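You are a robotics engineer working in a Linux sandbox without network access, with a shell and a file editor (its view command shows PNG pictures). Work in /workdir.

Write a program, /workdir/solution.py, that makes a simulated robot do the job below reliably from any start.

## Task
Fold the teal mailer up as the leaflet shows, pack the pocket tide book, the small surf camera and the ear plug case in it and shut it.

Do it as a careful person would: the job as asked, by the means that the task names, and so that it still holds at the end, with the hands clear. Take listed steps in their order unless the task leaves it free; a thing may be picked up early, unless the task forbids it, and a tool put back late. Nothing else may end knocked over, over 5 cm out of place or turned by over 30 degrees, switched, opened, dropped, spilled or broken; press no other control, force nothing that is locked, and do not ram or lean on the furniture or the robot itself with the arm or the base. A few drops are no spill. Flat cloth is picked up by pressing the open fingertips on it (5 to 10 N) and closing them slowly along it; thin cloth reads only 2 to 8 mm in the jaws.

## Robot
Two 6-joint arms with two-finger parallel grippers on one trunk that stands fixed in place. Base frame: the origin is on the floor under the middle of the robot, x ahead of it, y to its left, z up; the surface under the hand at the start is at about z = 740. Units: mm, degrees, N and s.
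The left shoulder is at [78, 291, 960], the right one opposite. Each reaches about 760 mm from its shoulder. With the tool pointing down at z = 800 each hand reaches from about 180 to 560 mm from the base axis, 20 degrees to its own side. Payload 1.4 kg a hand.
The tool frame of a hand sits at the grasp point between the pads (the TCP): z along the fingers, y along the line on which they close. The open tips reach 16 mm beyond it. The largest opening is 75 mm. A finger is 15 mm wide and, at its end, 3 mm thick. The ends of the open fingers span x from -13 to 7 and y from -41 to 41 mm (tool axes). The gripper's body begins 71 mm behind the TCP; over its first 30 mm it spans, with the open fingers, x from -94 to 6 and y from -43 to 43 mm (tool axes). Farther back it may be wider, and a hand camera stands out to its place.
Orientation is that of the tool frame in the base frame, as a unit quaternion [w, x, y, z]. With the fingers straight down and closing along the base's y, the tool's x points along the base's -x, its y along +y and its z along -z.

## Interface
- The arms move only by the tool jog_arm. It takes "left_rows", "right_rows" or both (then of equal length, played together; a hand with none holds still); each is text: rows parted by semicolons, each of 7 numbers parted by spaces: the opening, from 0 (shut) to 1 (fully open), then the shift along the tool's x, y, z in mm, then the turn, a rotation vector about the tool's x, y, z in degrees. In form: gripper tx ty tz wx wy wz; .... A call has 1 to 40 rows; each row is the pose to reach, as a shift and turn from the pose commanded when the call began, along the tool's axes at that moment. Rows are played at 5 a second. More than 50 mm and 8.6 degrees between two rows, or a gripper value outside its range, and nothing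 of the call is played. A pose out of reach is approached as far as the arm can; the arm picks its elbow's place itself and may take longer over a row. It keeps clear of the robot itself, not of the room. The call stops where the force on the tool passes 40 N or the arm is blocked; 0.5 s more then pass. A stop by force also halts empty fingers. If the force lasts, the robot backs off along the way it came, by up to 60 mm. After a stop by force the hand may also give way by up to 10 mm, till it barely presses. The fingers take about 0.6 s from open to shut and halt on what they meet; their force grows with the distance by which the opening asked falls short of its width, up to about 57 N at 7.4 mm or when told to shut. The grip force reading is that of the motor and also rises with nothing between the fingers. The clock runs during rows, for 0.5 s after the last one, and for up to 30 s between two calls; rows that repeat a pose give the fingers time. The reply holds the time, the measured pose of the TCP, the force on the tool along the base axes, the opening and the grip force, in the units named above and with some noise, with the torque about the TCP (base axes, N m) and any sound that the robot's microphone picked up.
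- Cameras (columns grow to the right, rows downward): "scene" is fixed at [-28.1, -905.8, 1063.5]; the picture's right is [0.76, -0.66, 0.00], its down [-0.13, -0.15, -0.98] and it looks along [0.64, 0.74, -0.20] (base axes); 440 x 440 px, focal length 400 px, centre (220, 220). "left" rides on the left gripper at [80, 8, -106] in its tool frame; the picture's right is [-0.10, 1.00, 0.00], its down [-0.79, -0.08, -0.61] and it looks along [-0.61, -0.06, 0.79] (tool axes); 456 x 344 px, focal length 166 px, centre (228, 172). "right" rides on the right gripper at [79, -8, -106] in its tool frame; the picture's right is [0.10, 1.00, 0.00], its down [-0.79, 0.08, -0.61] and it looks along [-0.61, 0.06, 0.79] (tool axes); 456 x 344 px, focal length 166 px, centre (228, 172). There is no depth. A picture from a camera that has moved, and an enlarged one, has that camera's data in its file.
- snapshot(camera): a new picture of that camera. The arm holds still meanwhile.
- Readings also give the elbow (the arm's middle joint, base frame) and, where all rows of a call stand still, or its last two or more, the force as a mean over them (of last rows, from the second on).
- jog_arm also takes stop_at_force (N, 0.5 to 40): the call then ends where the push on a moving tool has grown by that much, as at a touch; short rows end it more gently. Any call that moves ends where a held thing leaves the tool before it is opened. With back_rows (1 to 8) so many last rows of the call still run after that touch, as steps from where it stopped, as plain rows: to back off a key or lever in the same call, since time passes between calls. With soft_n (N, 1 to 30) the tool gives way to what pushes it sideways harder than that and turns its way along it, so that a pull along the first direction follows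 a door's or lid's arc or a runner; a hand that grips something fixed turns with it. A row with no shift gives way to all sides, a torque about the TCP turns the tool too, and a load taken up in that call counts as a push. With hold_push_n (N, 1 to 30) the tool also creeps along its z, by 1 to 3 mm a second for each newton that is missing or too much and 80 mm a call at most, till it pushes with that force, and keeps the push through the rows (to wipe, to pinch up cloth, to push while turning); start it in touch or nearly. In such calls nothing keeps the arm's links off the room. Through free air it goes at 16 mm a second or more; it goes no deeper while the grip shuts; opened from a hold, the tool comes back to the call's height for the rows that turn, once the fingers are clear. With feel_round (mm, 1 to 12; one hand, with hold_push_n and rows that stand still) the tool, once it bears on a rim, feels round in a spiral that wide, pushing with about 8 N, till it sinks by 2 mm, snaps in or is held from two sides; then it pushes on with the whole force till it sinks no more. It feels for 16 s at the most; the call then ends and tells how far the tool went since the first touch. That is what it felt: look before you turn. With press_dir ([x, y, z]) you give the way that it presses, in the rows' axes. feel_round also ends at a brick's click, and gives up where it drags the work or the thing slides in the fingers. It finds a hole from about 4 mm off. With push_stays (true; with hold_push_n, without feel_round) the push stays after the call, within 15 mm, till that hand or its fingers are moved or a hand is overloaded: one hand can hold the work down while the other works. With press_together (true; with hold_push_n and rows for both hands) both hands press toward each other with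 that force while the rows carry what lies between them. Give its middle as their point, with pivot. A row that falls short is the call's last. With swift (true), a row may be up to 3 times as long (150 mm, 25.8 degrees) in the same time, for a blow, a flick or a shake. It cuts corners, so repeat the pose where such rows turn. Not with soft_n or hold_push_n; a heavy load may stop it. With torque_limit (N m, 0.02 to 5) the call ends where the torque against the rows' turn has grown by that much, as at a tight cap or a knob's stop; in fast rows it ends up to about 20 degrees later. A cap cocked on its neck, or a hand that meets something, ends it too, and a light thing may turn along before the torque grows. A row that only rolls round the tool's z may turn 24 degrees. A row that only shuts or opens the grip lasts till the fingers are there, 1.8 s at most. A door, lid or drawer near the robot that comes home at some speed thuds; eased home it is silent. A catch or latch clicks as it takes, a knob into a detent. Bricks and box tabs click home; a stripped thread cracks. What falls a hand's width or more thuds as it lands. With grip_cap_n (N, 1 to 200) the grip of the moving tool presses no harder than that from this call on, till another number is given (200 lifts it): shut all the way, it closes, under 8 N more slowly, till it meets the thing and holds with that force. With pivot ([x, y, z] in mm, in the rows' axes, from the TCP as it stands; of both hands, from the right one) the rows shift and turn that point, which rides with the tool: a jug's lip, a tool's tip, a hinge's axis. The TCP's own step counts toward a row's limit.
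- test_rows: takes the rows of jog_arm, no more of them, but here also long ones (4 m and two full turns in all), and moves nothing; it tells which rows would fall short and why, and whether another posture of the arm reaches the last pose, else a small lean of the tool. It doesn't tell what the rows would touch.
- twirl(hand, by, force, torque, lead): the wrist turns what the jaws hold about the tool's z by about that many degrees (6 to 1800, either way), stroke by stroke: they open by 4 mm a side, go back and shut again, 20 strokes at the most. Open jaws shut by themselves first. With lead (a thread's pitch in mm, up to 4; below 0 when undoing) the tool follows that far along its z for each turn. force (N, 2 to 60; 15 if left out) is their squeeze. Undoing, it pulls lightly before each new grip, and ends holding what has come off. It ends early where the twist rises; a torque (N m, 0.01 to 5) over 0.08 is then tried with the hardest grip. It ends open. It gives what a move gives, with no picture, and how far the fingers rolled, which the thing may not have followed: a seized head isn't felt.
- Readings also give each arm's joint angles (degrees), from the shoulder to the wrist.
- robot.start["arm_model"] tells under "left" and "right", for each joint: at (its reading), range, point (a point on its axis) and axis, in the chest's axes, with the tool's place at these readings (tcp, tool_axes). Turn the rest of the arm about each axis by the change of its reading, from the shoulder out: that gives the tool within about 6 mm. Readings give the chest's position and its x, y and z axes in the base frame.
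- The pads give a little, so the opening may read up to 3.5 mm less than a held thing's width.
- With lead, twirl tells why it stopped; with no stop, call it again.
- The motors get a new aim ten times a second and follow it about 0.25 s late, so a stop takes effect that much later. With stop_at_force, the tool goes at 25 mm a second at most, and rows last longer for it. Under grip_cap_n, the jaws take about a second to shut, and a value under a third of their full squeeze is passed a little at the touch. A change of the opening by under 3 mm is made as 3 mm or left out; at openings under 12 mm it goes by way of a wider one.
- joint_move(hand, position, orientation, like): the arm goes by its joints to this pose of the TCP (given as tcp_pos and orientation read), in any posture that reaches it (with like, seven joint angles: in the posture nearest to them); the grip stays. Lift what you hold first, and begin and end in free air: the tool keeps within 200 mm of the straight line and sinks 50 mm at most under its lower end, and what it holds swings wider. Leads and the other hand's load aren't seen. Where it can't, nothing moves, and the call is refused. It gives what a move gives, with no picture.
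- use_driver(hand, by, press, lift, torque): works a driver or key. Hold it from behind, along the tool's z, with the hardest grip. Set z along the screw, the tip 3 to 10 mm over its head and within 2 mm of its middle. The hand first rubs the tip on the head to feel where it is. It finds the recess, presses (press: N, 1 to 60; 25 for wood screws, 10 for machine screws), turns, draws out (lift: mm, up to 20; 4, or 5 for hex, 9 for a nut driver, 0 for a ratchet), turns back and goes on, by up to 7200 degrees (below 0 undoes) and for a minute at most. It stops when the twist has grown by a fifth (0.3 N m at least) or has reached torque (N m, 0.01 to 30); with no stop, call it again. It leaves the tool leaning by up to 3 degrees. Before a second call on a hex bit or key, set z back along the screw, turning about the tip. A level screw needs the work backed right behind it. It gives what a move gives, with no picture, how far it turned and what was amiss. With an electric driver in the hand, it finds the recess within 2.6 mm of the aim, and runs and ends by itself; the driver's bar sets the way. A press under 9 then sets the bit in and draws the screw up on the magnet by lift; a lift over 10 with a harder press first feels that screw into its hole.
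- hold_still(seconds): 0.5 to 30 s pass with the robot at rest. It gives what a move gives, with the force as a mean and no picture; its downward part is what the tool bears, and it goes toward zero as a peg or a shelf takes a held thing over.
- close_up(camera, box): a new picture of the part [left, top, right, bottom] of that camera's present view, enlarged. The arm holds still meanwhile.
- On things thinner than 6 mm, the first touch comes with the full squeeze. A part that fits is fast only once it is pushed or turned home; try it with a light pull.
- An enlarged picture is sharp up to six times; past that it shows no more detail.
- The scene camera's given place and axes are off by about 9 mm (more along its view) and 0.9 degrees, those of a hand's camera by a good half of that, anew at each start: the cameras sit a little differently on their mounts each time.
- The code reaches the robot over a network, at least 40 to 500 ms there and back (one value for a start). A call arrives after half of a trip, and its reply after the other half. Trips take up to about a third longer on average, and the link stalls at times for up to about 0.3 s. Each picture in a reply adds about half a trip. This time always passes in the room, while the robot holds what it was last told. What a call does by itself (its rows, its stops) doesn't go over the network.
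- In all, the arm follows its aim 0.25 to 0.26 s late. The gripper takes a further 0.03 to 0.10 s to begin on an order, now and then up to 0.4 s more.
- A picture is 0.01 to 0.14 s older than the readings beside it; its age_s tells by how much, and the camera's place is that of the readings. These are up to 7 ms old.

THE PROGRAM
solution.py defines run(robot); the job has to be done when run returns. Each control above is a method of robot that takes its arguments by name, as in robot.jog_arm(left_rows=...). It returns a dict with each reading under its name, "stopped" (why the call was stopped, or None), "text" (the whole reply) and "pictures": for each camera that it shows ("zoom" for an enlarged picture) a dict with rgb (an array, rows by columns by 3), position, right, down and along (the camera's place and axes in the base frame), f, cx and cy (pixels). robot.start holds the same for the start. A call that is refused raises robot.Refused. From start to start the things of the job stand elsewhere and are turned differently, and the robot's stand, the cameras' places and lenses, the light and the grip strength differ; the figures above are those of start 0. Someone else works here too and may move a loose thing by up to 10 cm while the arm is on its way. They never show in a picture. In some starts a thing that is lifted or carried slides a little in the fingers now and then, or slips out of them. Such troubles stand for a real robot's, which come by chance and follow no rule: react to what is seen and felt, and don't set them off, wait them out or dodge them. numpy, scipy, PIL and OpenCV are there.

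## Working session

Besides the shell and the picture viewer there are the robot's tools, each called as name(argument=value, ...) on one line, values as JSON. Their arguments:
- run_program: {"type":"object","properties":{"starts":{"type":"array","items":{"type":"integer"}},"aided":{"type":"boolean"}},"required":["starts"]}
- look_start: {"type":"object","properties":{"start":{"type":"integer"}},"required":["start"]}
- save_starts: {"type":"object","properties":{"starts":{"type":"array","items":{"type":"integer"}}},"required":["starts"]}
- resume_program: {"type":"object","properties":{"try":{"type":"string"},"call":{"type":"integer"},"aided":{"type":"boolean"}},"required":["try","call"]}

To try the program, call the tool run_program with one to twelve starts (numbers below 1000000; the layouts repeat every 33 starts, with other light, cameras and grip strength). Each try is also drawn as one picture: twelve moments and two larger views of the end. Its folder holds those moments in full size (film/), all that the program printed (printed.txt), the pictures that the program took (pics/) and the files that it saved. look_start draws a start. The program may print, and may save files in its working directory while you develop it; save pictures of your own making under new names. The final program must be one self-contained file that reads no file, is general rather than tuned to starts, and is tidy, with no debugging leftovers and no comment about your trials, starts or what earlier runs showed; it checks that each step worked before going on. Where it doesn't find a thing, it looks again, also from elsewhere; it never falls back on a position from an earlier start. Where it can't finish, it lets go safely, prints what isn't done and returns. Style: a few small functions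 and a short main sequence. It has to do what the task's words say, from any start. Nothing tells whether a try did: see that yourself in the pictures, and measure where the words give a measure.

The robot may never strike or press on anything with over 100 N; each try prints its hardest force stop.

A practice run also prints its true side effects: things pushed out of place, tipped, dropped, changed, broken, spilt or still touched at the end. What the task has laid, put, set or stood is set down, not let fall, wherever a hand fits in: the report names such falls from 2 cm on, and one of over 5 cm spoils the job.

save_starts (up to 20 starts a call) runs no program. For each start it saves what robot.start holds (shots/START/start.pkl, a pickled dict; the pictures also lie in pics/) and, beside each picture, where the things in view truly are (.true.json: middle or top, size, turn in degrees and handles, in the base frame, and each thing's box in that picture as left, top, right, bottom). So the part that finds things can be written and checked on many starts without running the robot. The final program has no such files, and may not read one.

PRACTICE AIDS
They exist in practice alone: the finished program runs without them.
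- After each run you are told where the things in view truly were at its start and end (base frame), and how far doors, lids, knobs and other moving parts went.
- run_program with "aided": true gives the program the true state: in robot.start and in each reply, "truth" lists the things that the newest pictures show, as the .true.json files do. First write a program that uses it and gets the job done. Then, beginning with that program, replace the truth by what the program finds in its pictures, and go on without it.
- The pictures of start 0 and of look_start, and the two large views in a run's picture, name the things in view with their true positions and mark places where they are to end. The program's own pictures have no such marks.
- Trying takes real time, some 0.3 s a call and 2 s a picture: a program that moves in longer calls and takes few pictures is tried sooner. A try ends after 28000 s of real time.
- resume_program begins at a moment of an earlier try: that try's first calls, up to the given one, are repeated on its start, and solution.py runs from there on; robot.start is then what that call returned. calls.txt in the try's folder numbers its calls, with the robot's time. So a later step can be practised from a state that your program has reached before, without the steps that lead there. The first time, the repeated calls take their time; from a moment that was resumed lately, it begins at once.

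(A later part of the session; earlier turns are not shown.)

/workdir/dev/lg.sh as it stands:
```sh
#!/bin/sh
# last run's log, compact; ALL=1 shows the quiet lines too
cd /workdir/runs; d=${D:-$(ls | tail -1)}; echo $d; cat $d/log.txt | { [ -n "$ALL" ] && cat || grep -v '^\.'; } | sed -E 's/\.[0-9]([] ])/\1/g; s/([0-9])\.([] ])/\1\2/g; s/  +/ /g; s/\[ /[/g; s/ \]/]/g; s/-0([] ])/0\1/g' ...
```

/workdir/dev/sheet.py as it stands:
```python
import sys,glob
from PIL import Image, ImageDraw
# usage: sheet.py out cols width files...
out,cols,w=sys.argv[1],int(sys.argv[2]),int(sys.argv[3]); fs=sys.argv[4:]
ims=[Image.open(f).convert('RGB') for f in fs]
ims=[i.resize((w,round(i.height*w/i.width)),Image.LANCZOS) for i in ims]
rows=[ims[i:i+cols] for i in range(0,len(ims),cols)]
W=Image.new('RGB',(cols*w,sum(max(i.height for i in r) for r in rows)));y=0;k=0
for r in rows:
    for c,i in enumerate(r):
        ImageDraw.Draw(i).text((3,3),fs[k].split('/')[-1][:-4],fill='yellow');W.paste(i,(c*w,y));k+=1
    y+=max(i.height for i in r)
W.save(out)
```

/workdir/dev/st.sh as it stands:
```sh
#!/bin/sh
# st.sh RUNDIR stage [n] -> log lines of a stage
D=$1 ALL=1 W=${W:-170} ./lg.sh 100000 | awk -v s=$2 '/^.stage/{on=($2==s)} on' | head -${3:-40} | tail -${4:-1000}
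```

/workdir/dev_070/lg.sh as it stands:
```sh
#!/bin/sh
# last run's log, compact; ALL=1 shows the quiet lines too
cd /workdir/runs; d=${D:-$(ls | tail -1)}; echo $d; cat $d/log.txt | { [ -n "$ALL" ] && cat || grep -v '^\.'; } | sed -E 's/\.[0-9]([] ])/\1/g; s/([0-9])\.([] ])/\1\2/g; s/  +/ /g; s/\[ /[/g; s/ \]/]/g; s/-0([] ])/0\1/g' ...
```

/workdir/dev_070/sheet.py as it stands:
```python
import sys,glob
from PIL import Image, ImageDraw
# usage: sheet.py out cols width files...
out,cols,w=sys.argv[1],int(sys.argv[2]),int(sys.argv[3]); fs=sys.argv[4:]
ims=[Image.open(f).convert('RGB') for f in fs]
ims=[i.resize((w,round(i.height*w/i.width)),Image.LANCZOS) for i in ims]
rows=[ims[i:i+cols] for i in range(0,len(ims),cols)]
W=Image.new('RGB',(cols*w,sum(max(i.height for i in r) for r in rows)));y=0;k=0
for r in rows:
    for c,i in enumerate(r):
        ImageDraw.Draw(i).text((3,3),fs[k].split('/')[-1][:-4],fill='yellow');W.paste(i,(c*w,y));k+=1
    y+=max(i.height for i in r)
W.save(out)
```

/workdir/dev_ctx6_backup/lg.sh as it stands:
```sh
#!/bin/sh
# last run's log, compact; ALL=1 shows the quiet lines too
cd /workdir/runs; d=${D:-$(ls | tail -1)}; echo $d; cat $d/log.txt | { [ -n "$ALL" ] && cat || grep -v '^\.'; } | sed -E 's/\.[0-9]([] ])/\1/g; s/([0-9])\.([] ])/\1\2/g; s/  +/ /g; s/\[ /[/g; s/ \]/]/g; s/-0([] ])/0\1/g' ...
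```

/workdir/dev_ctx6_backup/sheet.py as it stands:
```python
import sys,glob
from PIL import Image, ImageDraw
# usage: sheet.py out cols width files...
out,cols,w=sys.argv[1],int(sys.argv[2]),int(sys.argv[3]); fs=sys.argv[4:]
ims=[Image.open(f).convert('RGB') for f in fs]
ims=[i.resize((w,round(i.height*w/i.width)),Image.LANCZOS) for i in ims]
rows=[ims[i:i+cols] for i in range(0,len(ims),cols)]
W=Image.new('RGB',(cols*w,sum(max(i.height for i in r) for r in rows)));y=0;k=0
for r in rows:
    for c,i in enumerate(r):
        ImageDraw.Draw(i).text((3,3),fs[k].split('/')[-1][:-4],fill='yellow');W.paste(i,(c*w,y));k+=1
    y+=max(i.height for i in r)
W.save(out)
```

```bash
cd /workdir/dev; python3 sm.py 92 | cut -c1-200
```

```text
092_start33 -> shutting the lid t2014 | l3..7 r5..6 | [-2 -38 11] -4 0 ; [14 28 12] 32 0 ; [-36 -223 12] -171 0
  ?item err [10 -3] 2 after setting the book aside t1
  TROUBLE set_aside stopped in row 5 (right hand): the held thing left the tool; the commanded pose is now the measured one
  AGAIN raising the front wall | see (460 82 13) err(-5 1 0) fr81/79 ba80/82
  TROUBLE facing the tabs did not click
  TROUBLE move a hand fell short of its way
  TROUBLE move a hand fell short of its way
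  ?see (426 134 -82) err(2 -2 -0) Lo90/89 Lt84/41 Li96/89 ba89/90 after folding the left outer wa
  ?see (391 84 -75) err(0 -2 -1) Ro90/89 Rt79/101 Ri100/87 ba90/91 after folding the left inner wa
  TROUBLE facing a hand fell short of its way
  TROUBLE put_back a hand fell short of its way
  TROUBLE move a hand fell short of its way
  TROUBLE move a hand fell short of its way
  TROUBLE move a hand fell short of its way
  AGAIN folding the tuck flap | see (436 93 -94) err(-1 -1 -0) li-1/-3 tu62/60
  ?see (433 92 -94) err(-2 -2 -0) li-1/-5 tu88/130 after packing the camera t1648
  AGAIN shutting the lid | see (387 98 -95) err(-1 -0 0) li22/20 tu82/81
092_start38 -> folding the lid's left wing t1573 | l6..9 r7..8 | [-0 -39 11] -2 0 ; [25 27 12] -109 0 ; [27 -111 20] 175 90
  TROUBLE facing stopped in row 3 (right hand): the arm was blocked; the commanded pose is now the measured one
  ?see (441 83 -92) err(-0 0 -1) Lo90/91 Lt81/13 Li98/103 ba88/88 after folding the left outer wa
  ?see (447 88 -91) err(-2 -1 -0) Ro90/87 Rt90/35 Ri90/96 ba88/89 after folding the left inner wa
  TROUBLE facing stopped in row 3 (left hand):  40 N (the readings are from after the stop); the commanded pose is now the measured one
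  TROUBLE facing a hand fell short of its way
  TROUBLE put_back a hand fell short of its way
  TROUBLE move a hand fell short of its way
  TROUBLE move a hand fell short of its way
  TROUBLE facing it found no way there; nothing moved
  AGAIN shutting the lid | see (421 88 -92) err(-1 -1 0) li29/31 tu80/76
  AGAIN shutting the lid | see (442 86 -90) err(1 -0 -1) li53/55 tu66/66
  AGAIN shutting the lid | see (466 86 -87) err(-0 1 -0) li54/56 tu66/63
  AGAIN shutting the lid | see (491 86 -87) err(1 0 -0) li54/55 tu66/66
  AGAIN shutting the lid | see (518 86 -87) err(1 0 -0) li54/56 tu66/60
092_start43 -> loosening the front wall t528 | l4..9 r3..6 | 
  TROUBLE bring_blank stopped in row 38 (right hand):  40 N (the readings are from after the stop); the commanded pose is now the measure
  ?see (401 103 -29) err(-4 82 -113) after setting the camera aside 
  ?see (401 103 -29) err(-3 71 -109) after setting the camera aside 
  ?see (467 60 6) err(-45 46 -109) after setting the camera aside 
  ?see (473 161 91) err(-60 -56 -118) after setting the camera aside 
  ?see (467 126 106) err(-82 -54 -108) after setting the camera aside 
  ?see (476 131 109) err(-40 -55 -108) after setting the camera aside 
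  ?see (481 128 106) err(-82 -51 -131) fr0/49 after placing the blank t467
  ?see (482 130 106) err(-58 -61 -112) ba-0/3 after loosening the front wall 
  AGAIN raising the back wall | see (482 130 106) err(-58 -61 -112) ba-0/3
  ?see (481 129 106) err(-44 -64 -112) ba0/2 after loosening the front wall 
  AGAIN raising the back wall | see (481 129 106) err(-44 -64 -112) ba0/2
  ?see (479 128 106) err(-84 -55 -130) ba0/-1 after loosening the front wall 
  AGAIN raising the back wall | see (479 128 106) err(-84 -55 -130) ba0/-1
  ?see (478 128 106) err(-56 -62 -113) ba-0/2 after loosening the front wall 
  AGAIN raising the back wall | see (478 128 106) err(-56 -62 -113) ba-0/2
  ?see (479 129 106) err(-50 -63 -112) ba0/1 after loosening the front wall 
  AGAIN raising the back wall | see (479 129 106) err(-50 -63 -112) ba0/1
092_start49 -> folding the lid's left wing t1769 | l2..5 r5..6 | [1 -38 11] 178 0 ; [21 29 12] -62 0 ; [-45 -644 -728] -89 0
  AGAIN raising the front wall | see (477 98 10) err(-1 0 0) fr75/74 ba80/80
  AGAIN folding the left ears | see (433 94 -92) err(2 -1 -0) Lfe95/92 Lbe86/87 fr83/82 ba88/88
  ?see (437 93 -94) err(1 -1 0) Lfe95/82 Lbe89/89 fr85/84 ba87/87 after turning the mailer t591
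  AGAIN folding the left ears | see (437 93 -94) err(1 -1 0) Lfe95/82 Lbe89/89 fr85/84 ba87/87
  ?see (445 96 -98) err(-1 -3 0) Lo90/91 Lt89/4 Li90/20 ba88/88 after folding the left outer wa
  ?see (435 96 -90) err(-0 -2 0) Ro90/89 Rt90/35 Ri90/99 ba88/89 after folding the left inner wa
  TROUBLE facing a hand fell short of its way
  TROUBLE put_back a hand fell short of its way
  TROUBLE park stopped (right hand): the arm was blocked; the commanded pose is now the measured one
  AGAIN folding the lid's right wing | see (437 94 -91) err(-0 -3 0) li-1/-1 tu81/79 Rw86/85
  AGAIN shutting the lid | see (386 98 -89) err(-1 -2 1) li20/22 tu74/72
  ?see (399 98 -90) err(3 -1 0) li53/56 tu65/57 after folding the lid's left wi
  AGAIN shutting the lid | see (399 98 -90) err(3 -1 0) li53/56 tu65/57
  ?see (428 96 -91) err(3 -1 0) li54/59 tu65/57 after folding the lid's left wi
  AGAIN shutting the lid | see (428 96 -91) err(3 -1 0) li54/59 tu65/57
  AGAIN shutting the lid | see (455 45 -86) err(2 -1 -0) li54/57 tu65/62
  AGAIN shutting the lid | see (481 46 -88) err(2 -1 1) li54/57 tu65/62
092_start52 -> shutting the lid t1715 | l2..6 r5..7 | [3 -37 11] 179 0 ; [24 30 12] -140 0 ; [-73 -430 12] -89 0
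  ?see (431 93 -90) err(0 -0 0) Lfe90/80 Lbe87/88 fr82/80 ba88/89 after turning the mailer t536
  AGAIN folding the left ears | see (431 93 -90) err(0 -0 0) Lfe90/80 Lbe87/88 fr82/80 ba88/89
  ?see (439 96 -92) err(-0 -1 -0) Lo90/88 Lt84/99 Li95/88 ba88/88 after folding the left outer wa
  ?see (442 94 -90) err(-1 -0 0) Ro90/89 Rt90/30 Ri90/90 ba88/89 after folding the left inner wa
  TROUBLE facing a hand fell short of its way
  TROUBLE facing a hand fell short of its way
  ?see (447 89 -91) err(-3 -0 0) li-1/0 tu88/128 after packing the camera t1342
  ?see (446 87 -90) err(-1 -1 -1) li-1/-0 tu88/121 Rw75/74 after folding the tuck flap t14
  AGAIN folding the lid's right wing | see (446 87 -90) err(-1 -1 -1) li-1/-0 tu88/121 Rw75/74
  ?see (444 85 -90) err(-2 -0 0) li-1/0 tu88/124 Rw101/100 after folding the tuck flap t14
  ?see (445 95 -92) err(-1 2 1) li90/103 tu89/127 after folding the lid's left wi
092_start55 -> folding the left inner wall t1004 | l4..7 r-1..0 | 
  AGAIN folding the left ears | see (431 90 -93) err(2 -2 0) Lfe92/90 Lbe88/89 fr82/81 ba87/87
  ?see (450 91 -96) err(-1 -1 0) Lo90/88 Lt83/15 Li96/95 ba88/87 after folding the left outer wa
  TROUBLE facing the tabs did not click
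  ?see (344 138 -80) err(56 14 -0) Ro51/-13 Rt1/88 Ri1/99 ba88/-20 after folding the left inner wa
  TROUBLE facing stopped in row 5 (left hand):  40 N (the readings are from after the stop); the commanded pose is now the measured one
  ?see (349 139 -80) err(57 3 -0) after folding the left inner wa
  TROUBLE facing stopped in row 5 (left hand):  40 N (the readings are from after the stop); the commanded pose is now the measured one
  ?see (372 138 -76) err(55 14 1) after folding the left inner wa
  TROUBLE facing stopped in row 5 (left hand):  42 N (the readings are from after the stop); the commanded pose is now the measured one
  ?see (392 138 -75) err(56 11 1) after folding the left inner wa
  ?see (456 142 -78) err(49 17 0) after folding the left inner wa
  AGAIN folding the right inner wall | see (456 142 -78) err(49 17 0)
```

```bash
cd /workdir/dev
for r in 092_start49 092_start52; do ./st.sh $r 17 200 | grep -B2 -A2 -m2 "fell short\|out of reach" | cut -c1-330 | head -12; done; grep -h "share" ../runs/092*/log.txt | tr '\n' ';'
```

```text
.t1428 r[461 -381 750] e[-3 0 -3] F[3 0 -3] w58
.t1429 r[462 -381 773] e[-2 0 -2] F[-2 0 -3] w58
.t1433 r[407 -8 823] e[0 0 0] F[-1 -2 -1] w58 |right hand out of reach, approached as far as the arm can: row 16 (row 16: the arm would meet the other arm; short by 15 mm
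TROUBLE facing a hand fell short of its way
AGAIN packing the camera
.t1434 r[407 -8 823] e[0 0 0] F[-2 -2 -1] w58
.t1250 r[368 -337 754] e[-2 0 0] F[0 0 -5] w57
.t1251 r[370 -338 776] e[0 0 0] F[3 0 -5] w57
.t1254 r[415 -10 825] e[0 0 0] F[-4 -5 -1] w57 |right hand out of reach, approached as far as the arm can: row 14 (row 14: the arm would meet the other arm; short by 17 m
TROUBLE facing a hand fell short of its way
AGAIN packing the camera
.t1256 r[415 -9 825] e[0 0 0] F[-3 -3 -1] w57
  share book 0.81 0.00 1.67 v82;  share case 0.79 0.77 2.11 v86;  share camera 0.75 0.73 2.22 v90;  share camera 0.74 0.73 2.33 v93;  share book 0.87 0.00 1.79 v67;  share case 0.84 0.00 1.76 v71;  share case 0.87 0.69 2.27 v82;  share camera 0.82 0.70 2.45 v86;  share camera 0.81 0.67 2.42 v89;  share book 0.74 0.00 1.71 v73;  share case 0.76 0.77 2.31 v77;  share camera 0.72 0.73 2.28 v82;  share camera 0.72 0.74 2.39 v85;  share book 0.73 0.00 1.97 v67;  share case 0.74 0.77 2.20 v71;  share camera 0.70 0.73 2.21 v75;  share camera 0.70 0.73 2.34 v78;
```

```bash
cd /workdir/dev; python3 sheet.py ../v/a.png 4 400 ../runs/092_start33/v090.png ../runs/092_start38/v086.png ../runs/092_start49/v077.png ../runs/092_start52/v071.png; for r in 092_start49 092_start38; do ./st.sh $r 21 22 | cut -c1-140; done
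```

```text
.stage 21 1768.8
.t1776 l[482 90 969] e[0 -1 4] F[-5 3 -3] w0
.t1777 l[481 91 933] e[-1 0 0] F[7 -3 2] w59
.t1779 l[472 91 880] e[0 0 -5] F[-7 0 0] w40 li3 tu129
.t1781 l[459 90 879] e[0 -1 0] F[8 -2 3] w40 M(437 82 -92 t0) ba91 li8
.t1782 l[446 91 871] e[3 0 2] F[4 -1 3] w40 M(434 83 -92 t0) li16 tu131
.t1784 l[436 90 862] e[8 -1 6] F[6 -4 3] w40 li24 tu134
.t1786 l[425 90 848] e[7 -2 10] F[4 -2 2] w40 li37
.t1788 l[416 90 826] e[4 -1 6] F[0 0 4] w40 li54
.t1790 l[425 89 843] e[23 -3 19] F[-1 3 5] w51 li33 tu120
.t1793 l[412 89 814] e[27 -3 20] F[-1 2 13] w72 M(432 82 -91 t0) li49 tu98
.t1798 l[412 89 814] e[27 -3 20] F[0 2 14] w72
.t1800 l[412 88 828] e[26 -4 -35] F[0 1 0] w71 r[272 -382 974] e[2 -2 0] F[0 0 1] w34 M(417 81 -91 t0) li32 tu82 |stopped in row 4 (left han
.t1802 l[381 94 863] e[-4 1 0] F[0 0 -3] w71 r[272 -381 974] e[2 -1 0] F[1 -1 0] w34 M(390 85 -90 t0) li26
.t1805 l[380 127 1008] e[-1 -1 0] F[-3 2 -2] w71 li20 tu74
.t1808 l[431 282 947] e[0 0 -3] F[2 2 0] w71
.t1811 l[431 282 866] e[0 0 -3] F[-1 1 1] w71
.t1812 l[430 281 950] e[-1 0 0] F[-1 -2 -3] w71
.t1815 l[269 379 970] e[0 0 -4] F[0 0 -2] w71
.t1819 r[379 57 1015] e[-1 2 7] F[-1 -1 0] w34
.t1822 r[434 -97 947] e[2 0 -2] F[2 1 0] w34
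.t1825 r[429 -98 867] e[-1 0 -2] F[0 -1 1] w34
.stage 21 1572.8
.t1580 l[494 81 967] e[0 0 4] F[-2 1 0] w0
.t1581 l[493 82 930] e[-1 0 -2] F[6 -2 2] w61 tu85
.t1583 l[484 82 887] e[0 0 1] F[2 -1 2] w40 li3 tu130
.t1584 l[470 82 883] e[-1 0 4] F[1 0 1] w40 ba91 li8 tu127
.t1586 l[459 82 873] e[5 -1 3] F[5 -1 2] w40 li18 tu131
.t1588 l[446 82 860] e[6 -1 5] F[4 -1 3] w40 li30
.t1590 l[436 83 845] e[6 -1 7] F[2 -1 2] w40 li44
.t1591 l[429 83 826] e[6 -1 6] F[0 -1 4] w40 li60
.t1594 l[436 82 844] e[23 -2 21] F[-3 2 6] w51 li38 tu122
.t1596 l[428 81 821] e[31 -4 26] F[-2 2 16] w73 M(450 82 -91 t7) fr91 li62 tu91
.t1601 l[428 81 820] e[31 -4 26] F[-3 2 16] w73
.t1603 l[408 85 836] e[11 0 -27] F[2 -1 -1] w71 r[273 -382 974] e[3 -2 0] F[2 -1 0] w34 M(428 86 -92 t0) li45 tu95 |stopped in row 5 (left h
.t1604 l[398 87 865] e[2 1 1] F[-1 1 -2] w71 r[273 -381 974] e[3 -1 0] F[2 0 0] w34 M(420 88 -92 t0) li35 tu82
.t1608 l[390 118 1009] e[-1 -2 1] F[-3 1 -3] w71 li29 tu80
.t1611 l[444 275 946] e[1 1 -3] F[3 1 -1] w71
.t1613 l[440 274 866] e[-1 1 -3] F[0 1 1] w71
.t1615 l[442 274 949] e[0 0 0] F[1 0 -2] w71
.t1617 l[269 379 970] e[0 0 -4] F[0 0 -2] w71
.t1621 r[389 49 1012] e[-2 2 4] F[-4 -3 -2] w34
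.t1624 r[444 -105 947] e[1 0 -2] F[3 1 0] w34
.t1627 r[440 -106 867] e[-2 0 -2] F[0 -1 2] w34
```

View /workdir/v/a.png

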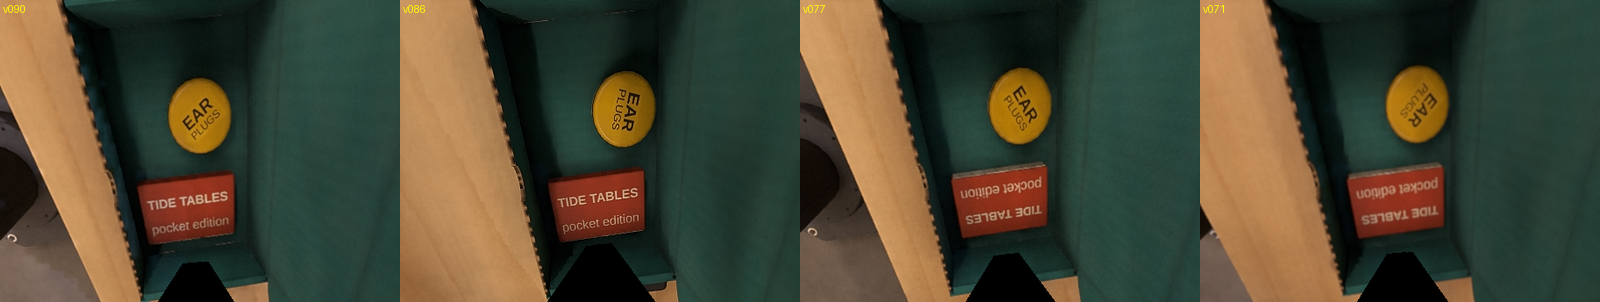

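```bash
cd /workdir; ls dev; wc -l dev/*.py
```

```text
aid.py
aid0.py
an1.py
an2.py
an3.py
cal.pkl
core.py
e1.py
e10.py
e11.py
e12.py
e13.py
e14.py
e15.py
e16.py
e17.py
e18.py
e19.py
e2.py
e20.py
e21.py
e22.py
e23.py
e24.py
e25.py
e26.py
e27.py
e28.py
e3.py
e30.py
e31.py
e32.py
e4.py
e5.py
e6.py
e7.py
e8.py
e9.py
ed.py
edges.json
fit0.py
fold.py
items.py
lg.sh
lib0.py
lid.py
main.py
mk.sh
model.py
off.py
ov.py
p1.py
p2.py
p3.py
p4.py
rs.sh
sheet.py
slide.py
sm.py
smoke.py
st.sh
survey.py
t1.py
t10.py
t11.py
t12.py
t12b.py
t12c.py
t13.py
t14.py
t14b.py
t14c.py
t15.py
t16.py
t17.py
t18.py
t19.py
t2.py
t20.py
t21.py
t22.py
t23.py
t24.py
t3.py
t4.py
t5.py
t6.py
t7.py
t8.py
t9.py
u.py
vis.py
x1.py
x2.py
   149 dev/aid.py
    13 dev/aid0.py
    24 dev/an1.py
    18 dev/an2.py
    29 dev/an3.py
   279 dev/core.py
    29 dev/e1.py
    13 dev/e10.py
    36 dev/e11.py
    23 dev/e12.py
    20 dev/e13.py
    27 dev/e14.py
    29 dev/e15.py
    37 dev/e16.py
    13 dev/e17.py
    17 dev/e18.py
    35 dev/e19.py
    18 dev/e2.py
    13 dev/e20.py
    24 dev/e21.py
    18 dev/e22.py
    19 dev/e23.py
    21 dev/e24.py
    11 dev/e25.py
    20 dev/e26.py
    10 dev/e27.py
     4 dev/e28.py
    16 dev/e3.py
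    18 dev/e30.py
    22 dev/e31.py
     5 dev/e32.py
    36 dev/e4.py
    23 dev/e5.py
    29 dev/e6.py
    20 dev/e7.py
    24 dev/e8.py
    32 dev/e9.py
     8 dev/ed.py
    71 dev/fit0.py
   230 dev/fold.py
   136 dev/items.py
    74 dev/lib0.py
    87 dev/lid.py
   301 dev/main.py
    89 dev/model.py
    76 dev/off.py
    29 dev/ov.py
    71 dev/p1.py
    39 dev/p2.py
    75 dev/p3.py
   136 dev/p4.py
    13 dev/sheet.py
    70 dev/slide.py
    29 dev/sm.py
    39 dev/smoke.py
    86 dev/survey.py
    12 dev/t1.py
    18 dev/t10.py
    25 dev/t11.py
    16 dev/t12.py
    18 dev/t12b.py
    12 dev/t12c.py
    27 dev/t13.py
    17 dev/t14.py
    23 dev/t14b.py
    10 dev/t14c.py
     8 dev/t15.py
     6 dev/t16.py
    16 dev/t17.py
    13 dev/t18.py
    19 dev/t19.py
    16 dev/t2.py
     6 dev/t20.py
    19 dev/t21.py
    11 dev/t22.py
    10 dev/t23.py
    25 dev/t24.py
    18 dev/t3.py
    10 dev/t4.py
    11 dev/t5.py
    25 dev/t6.py
     8 dev/t7.py
    15 dev/t8.py
    15 dev/t9.py
    14 dev/u.py
   247 dev/vis.py
     8 dev/x1.py
    11 dev/x2.py
  3542 total
```

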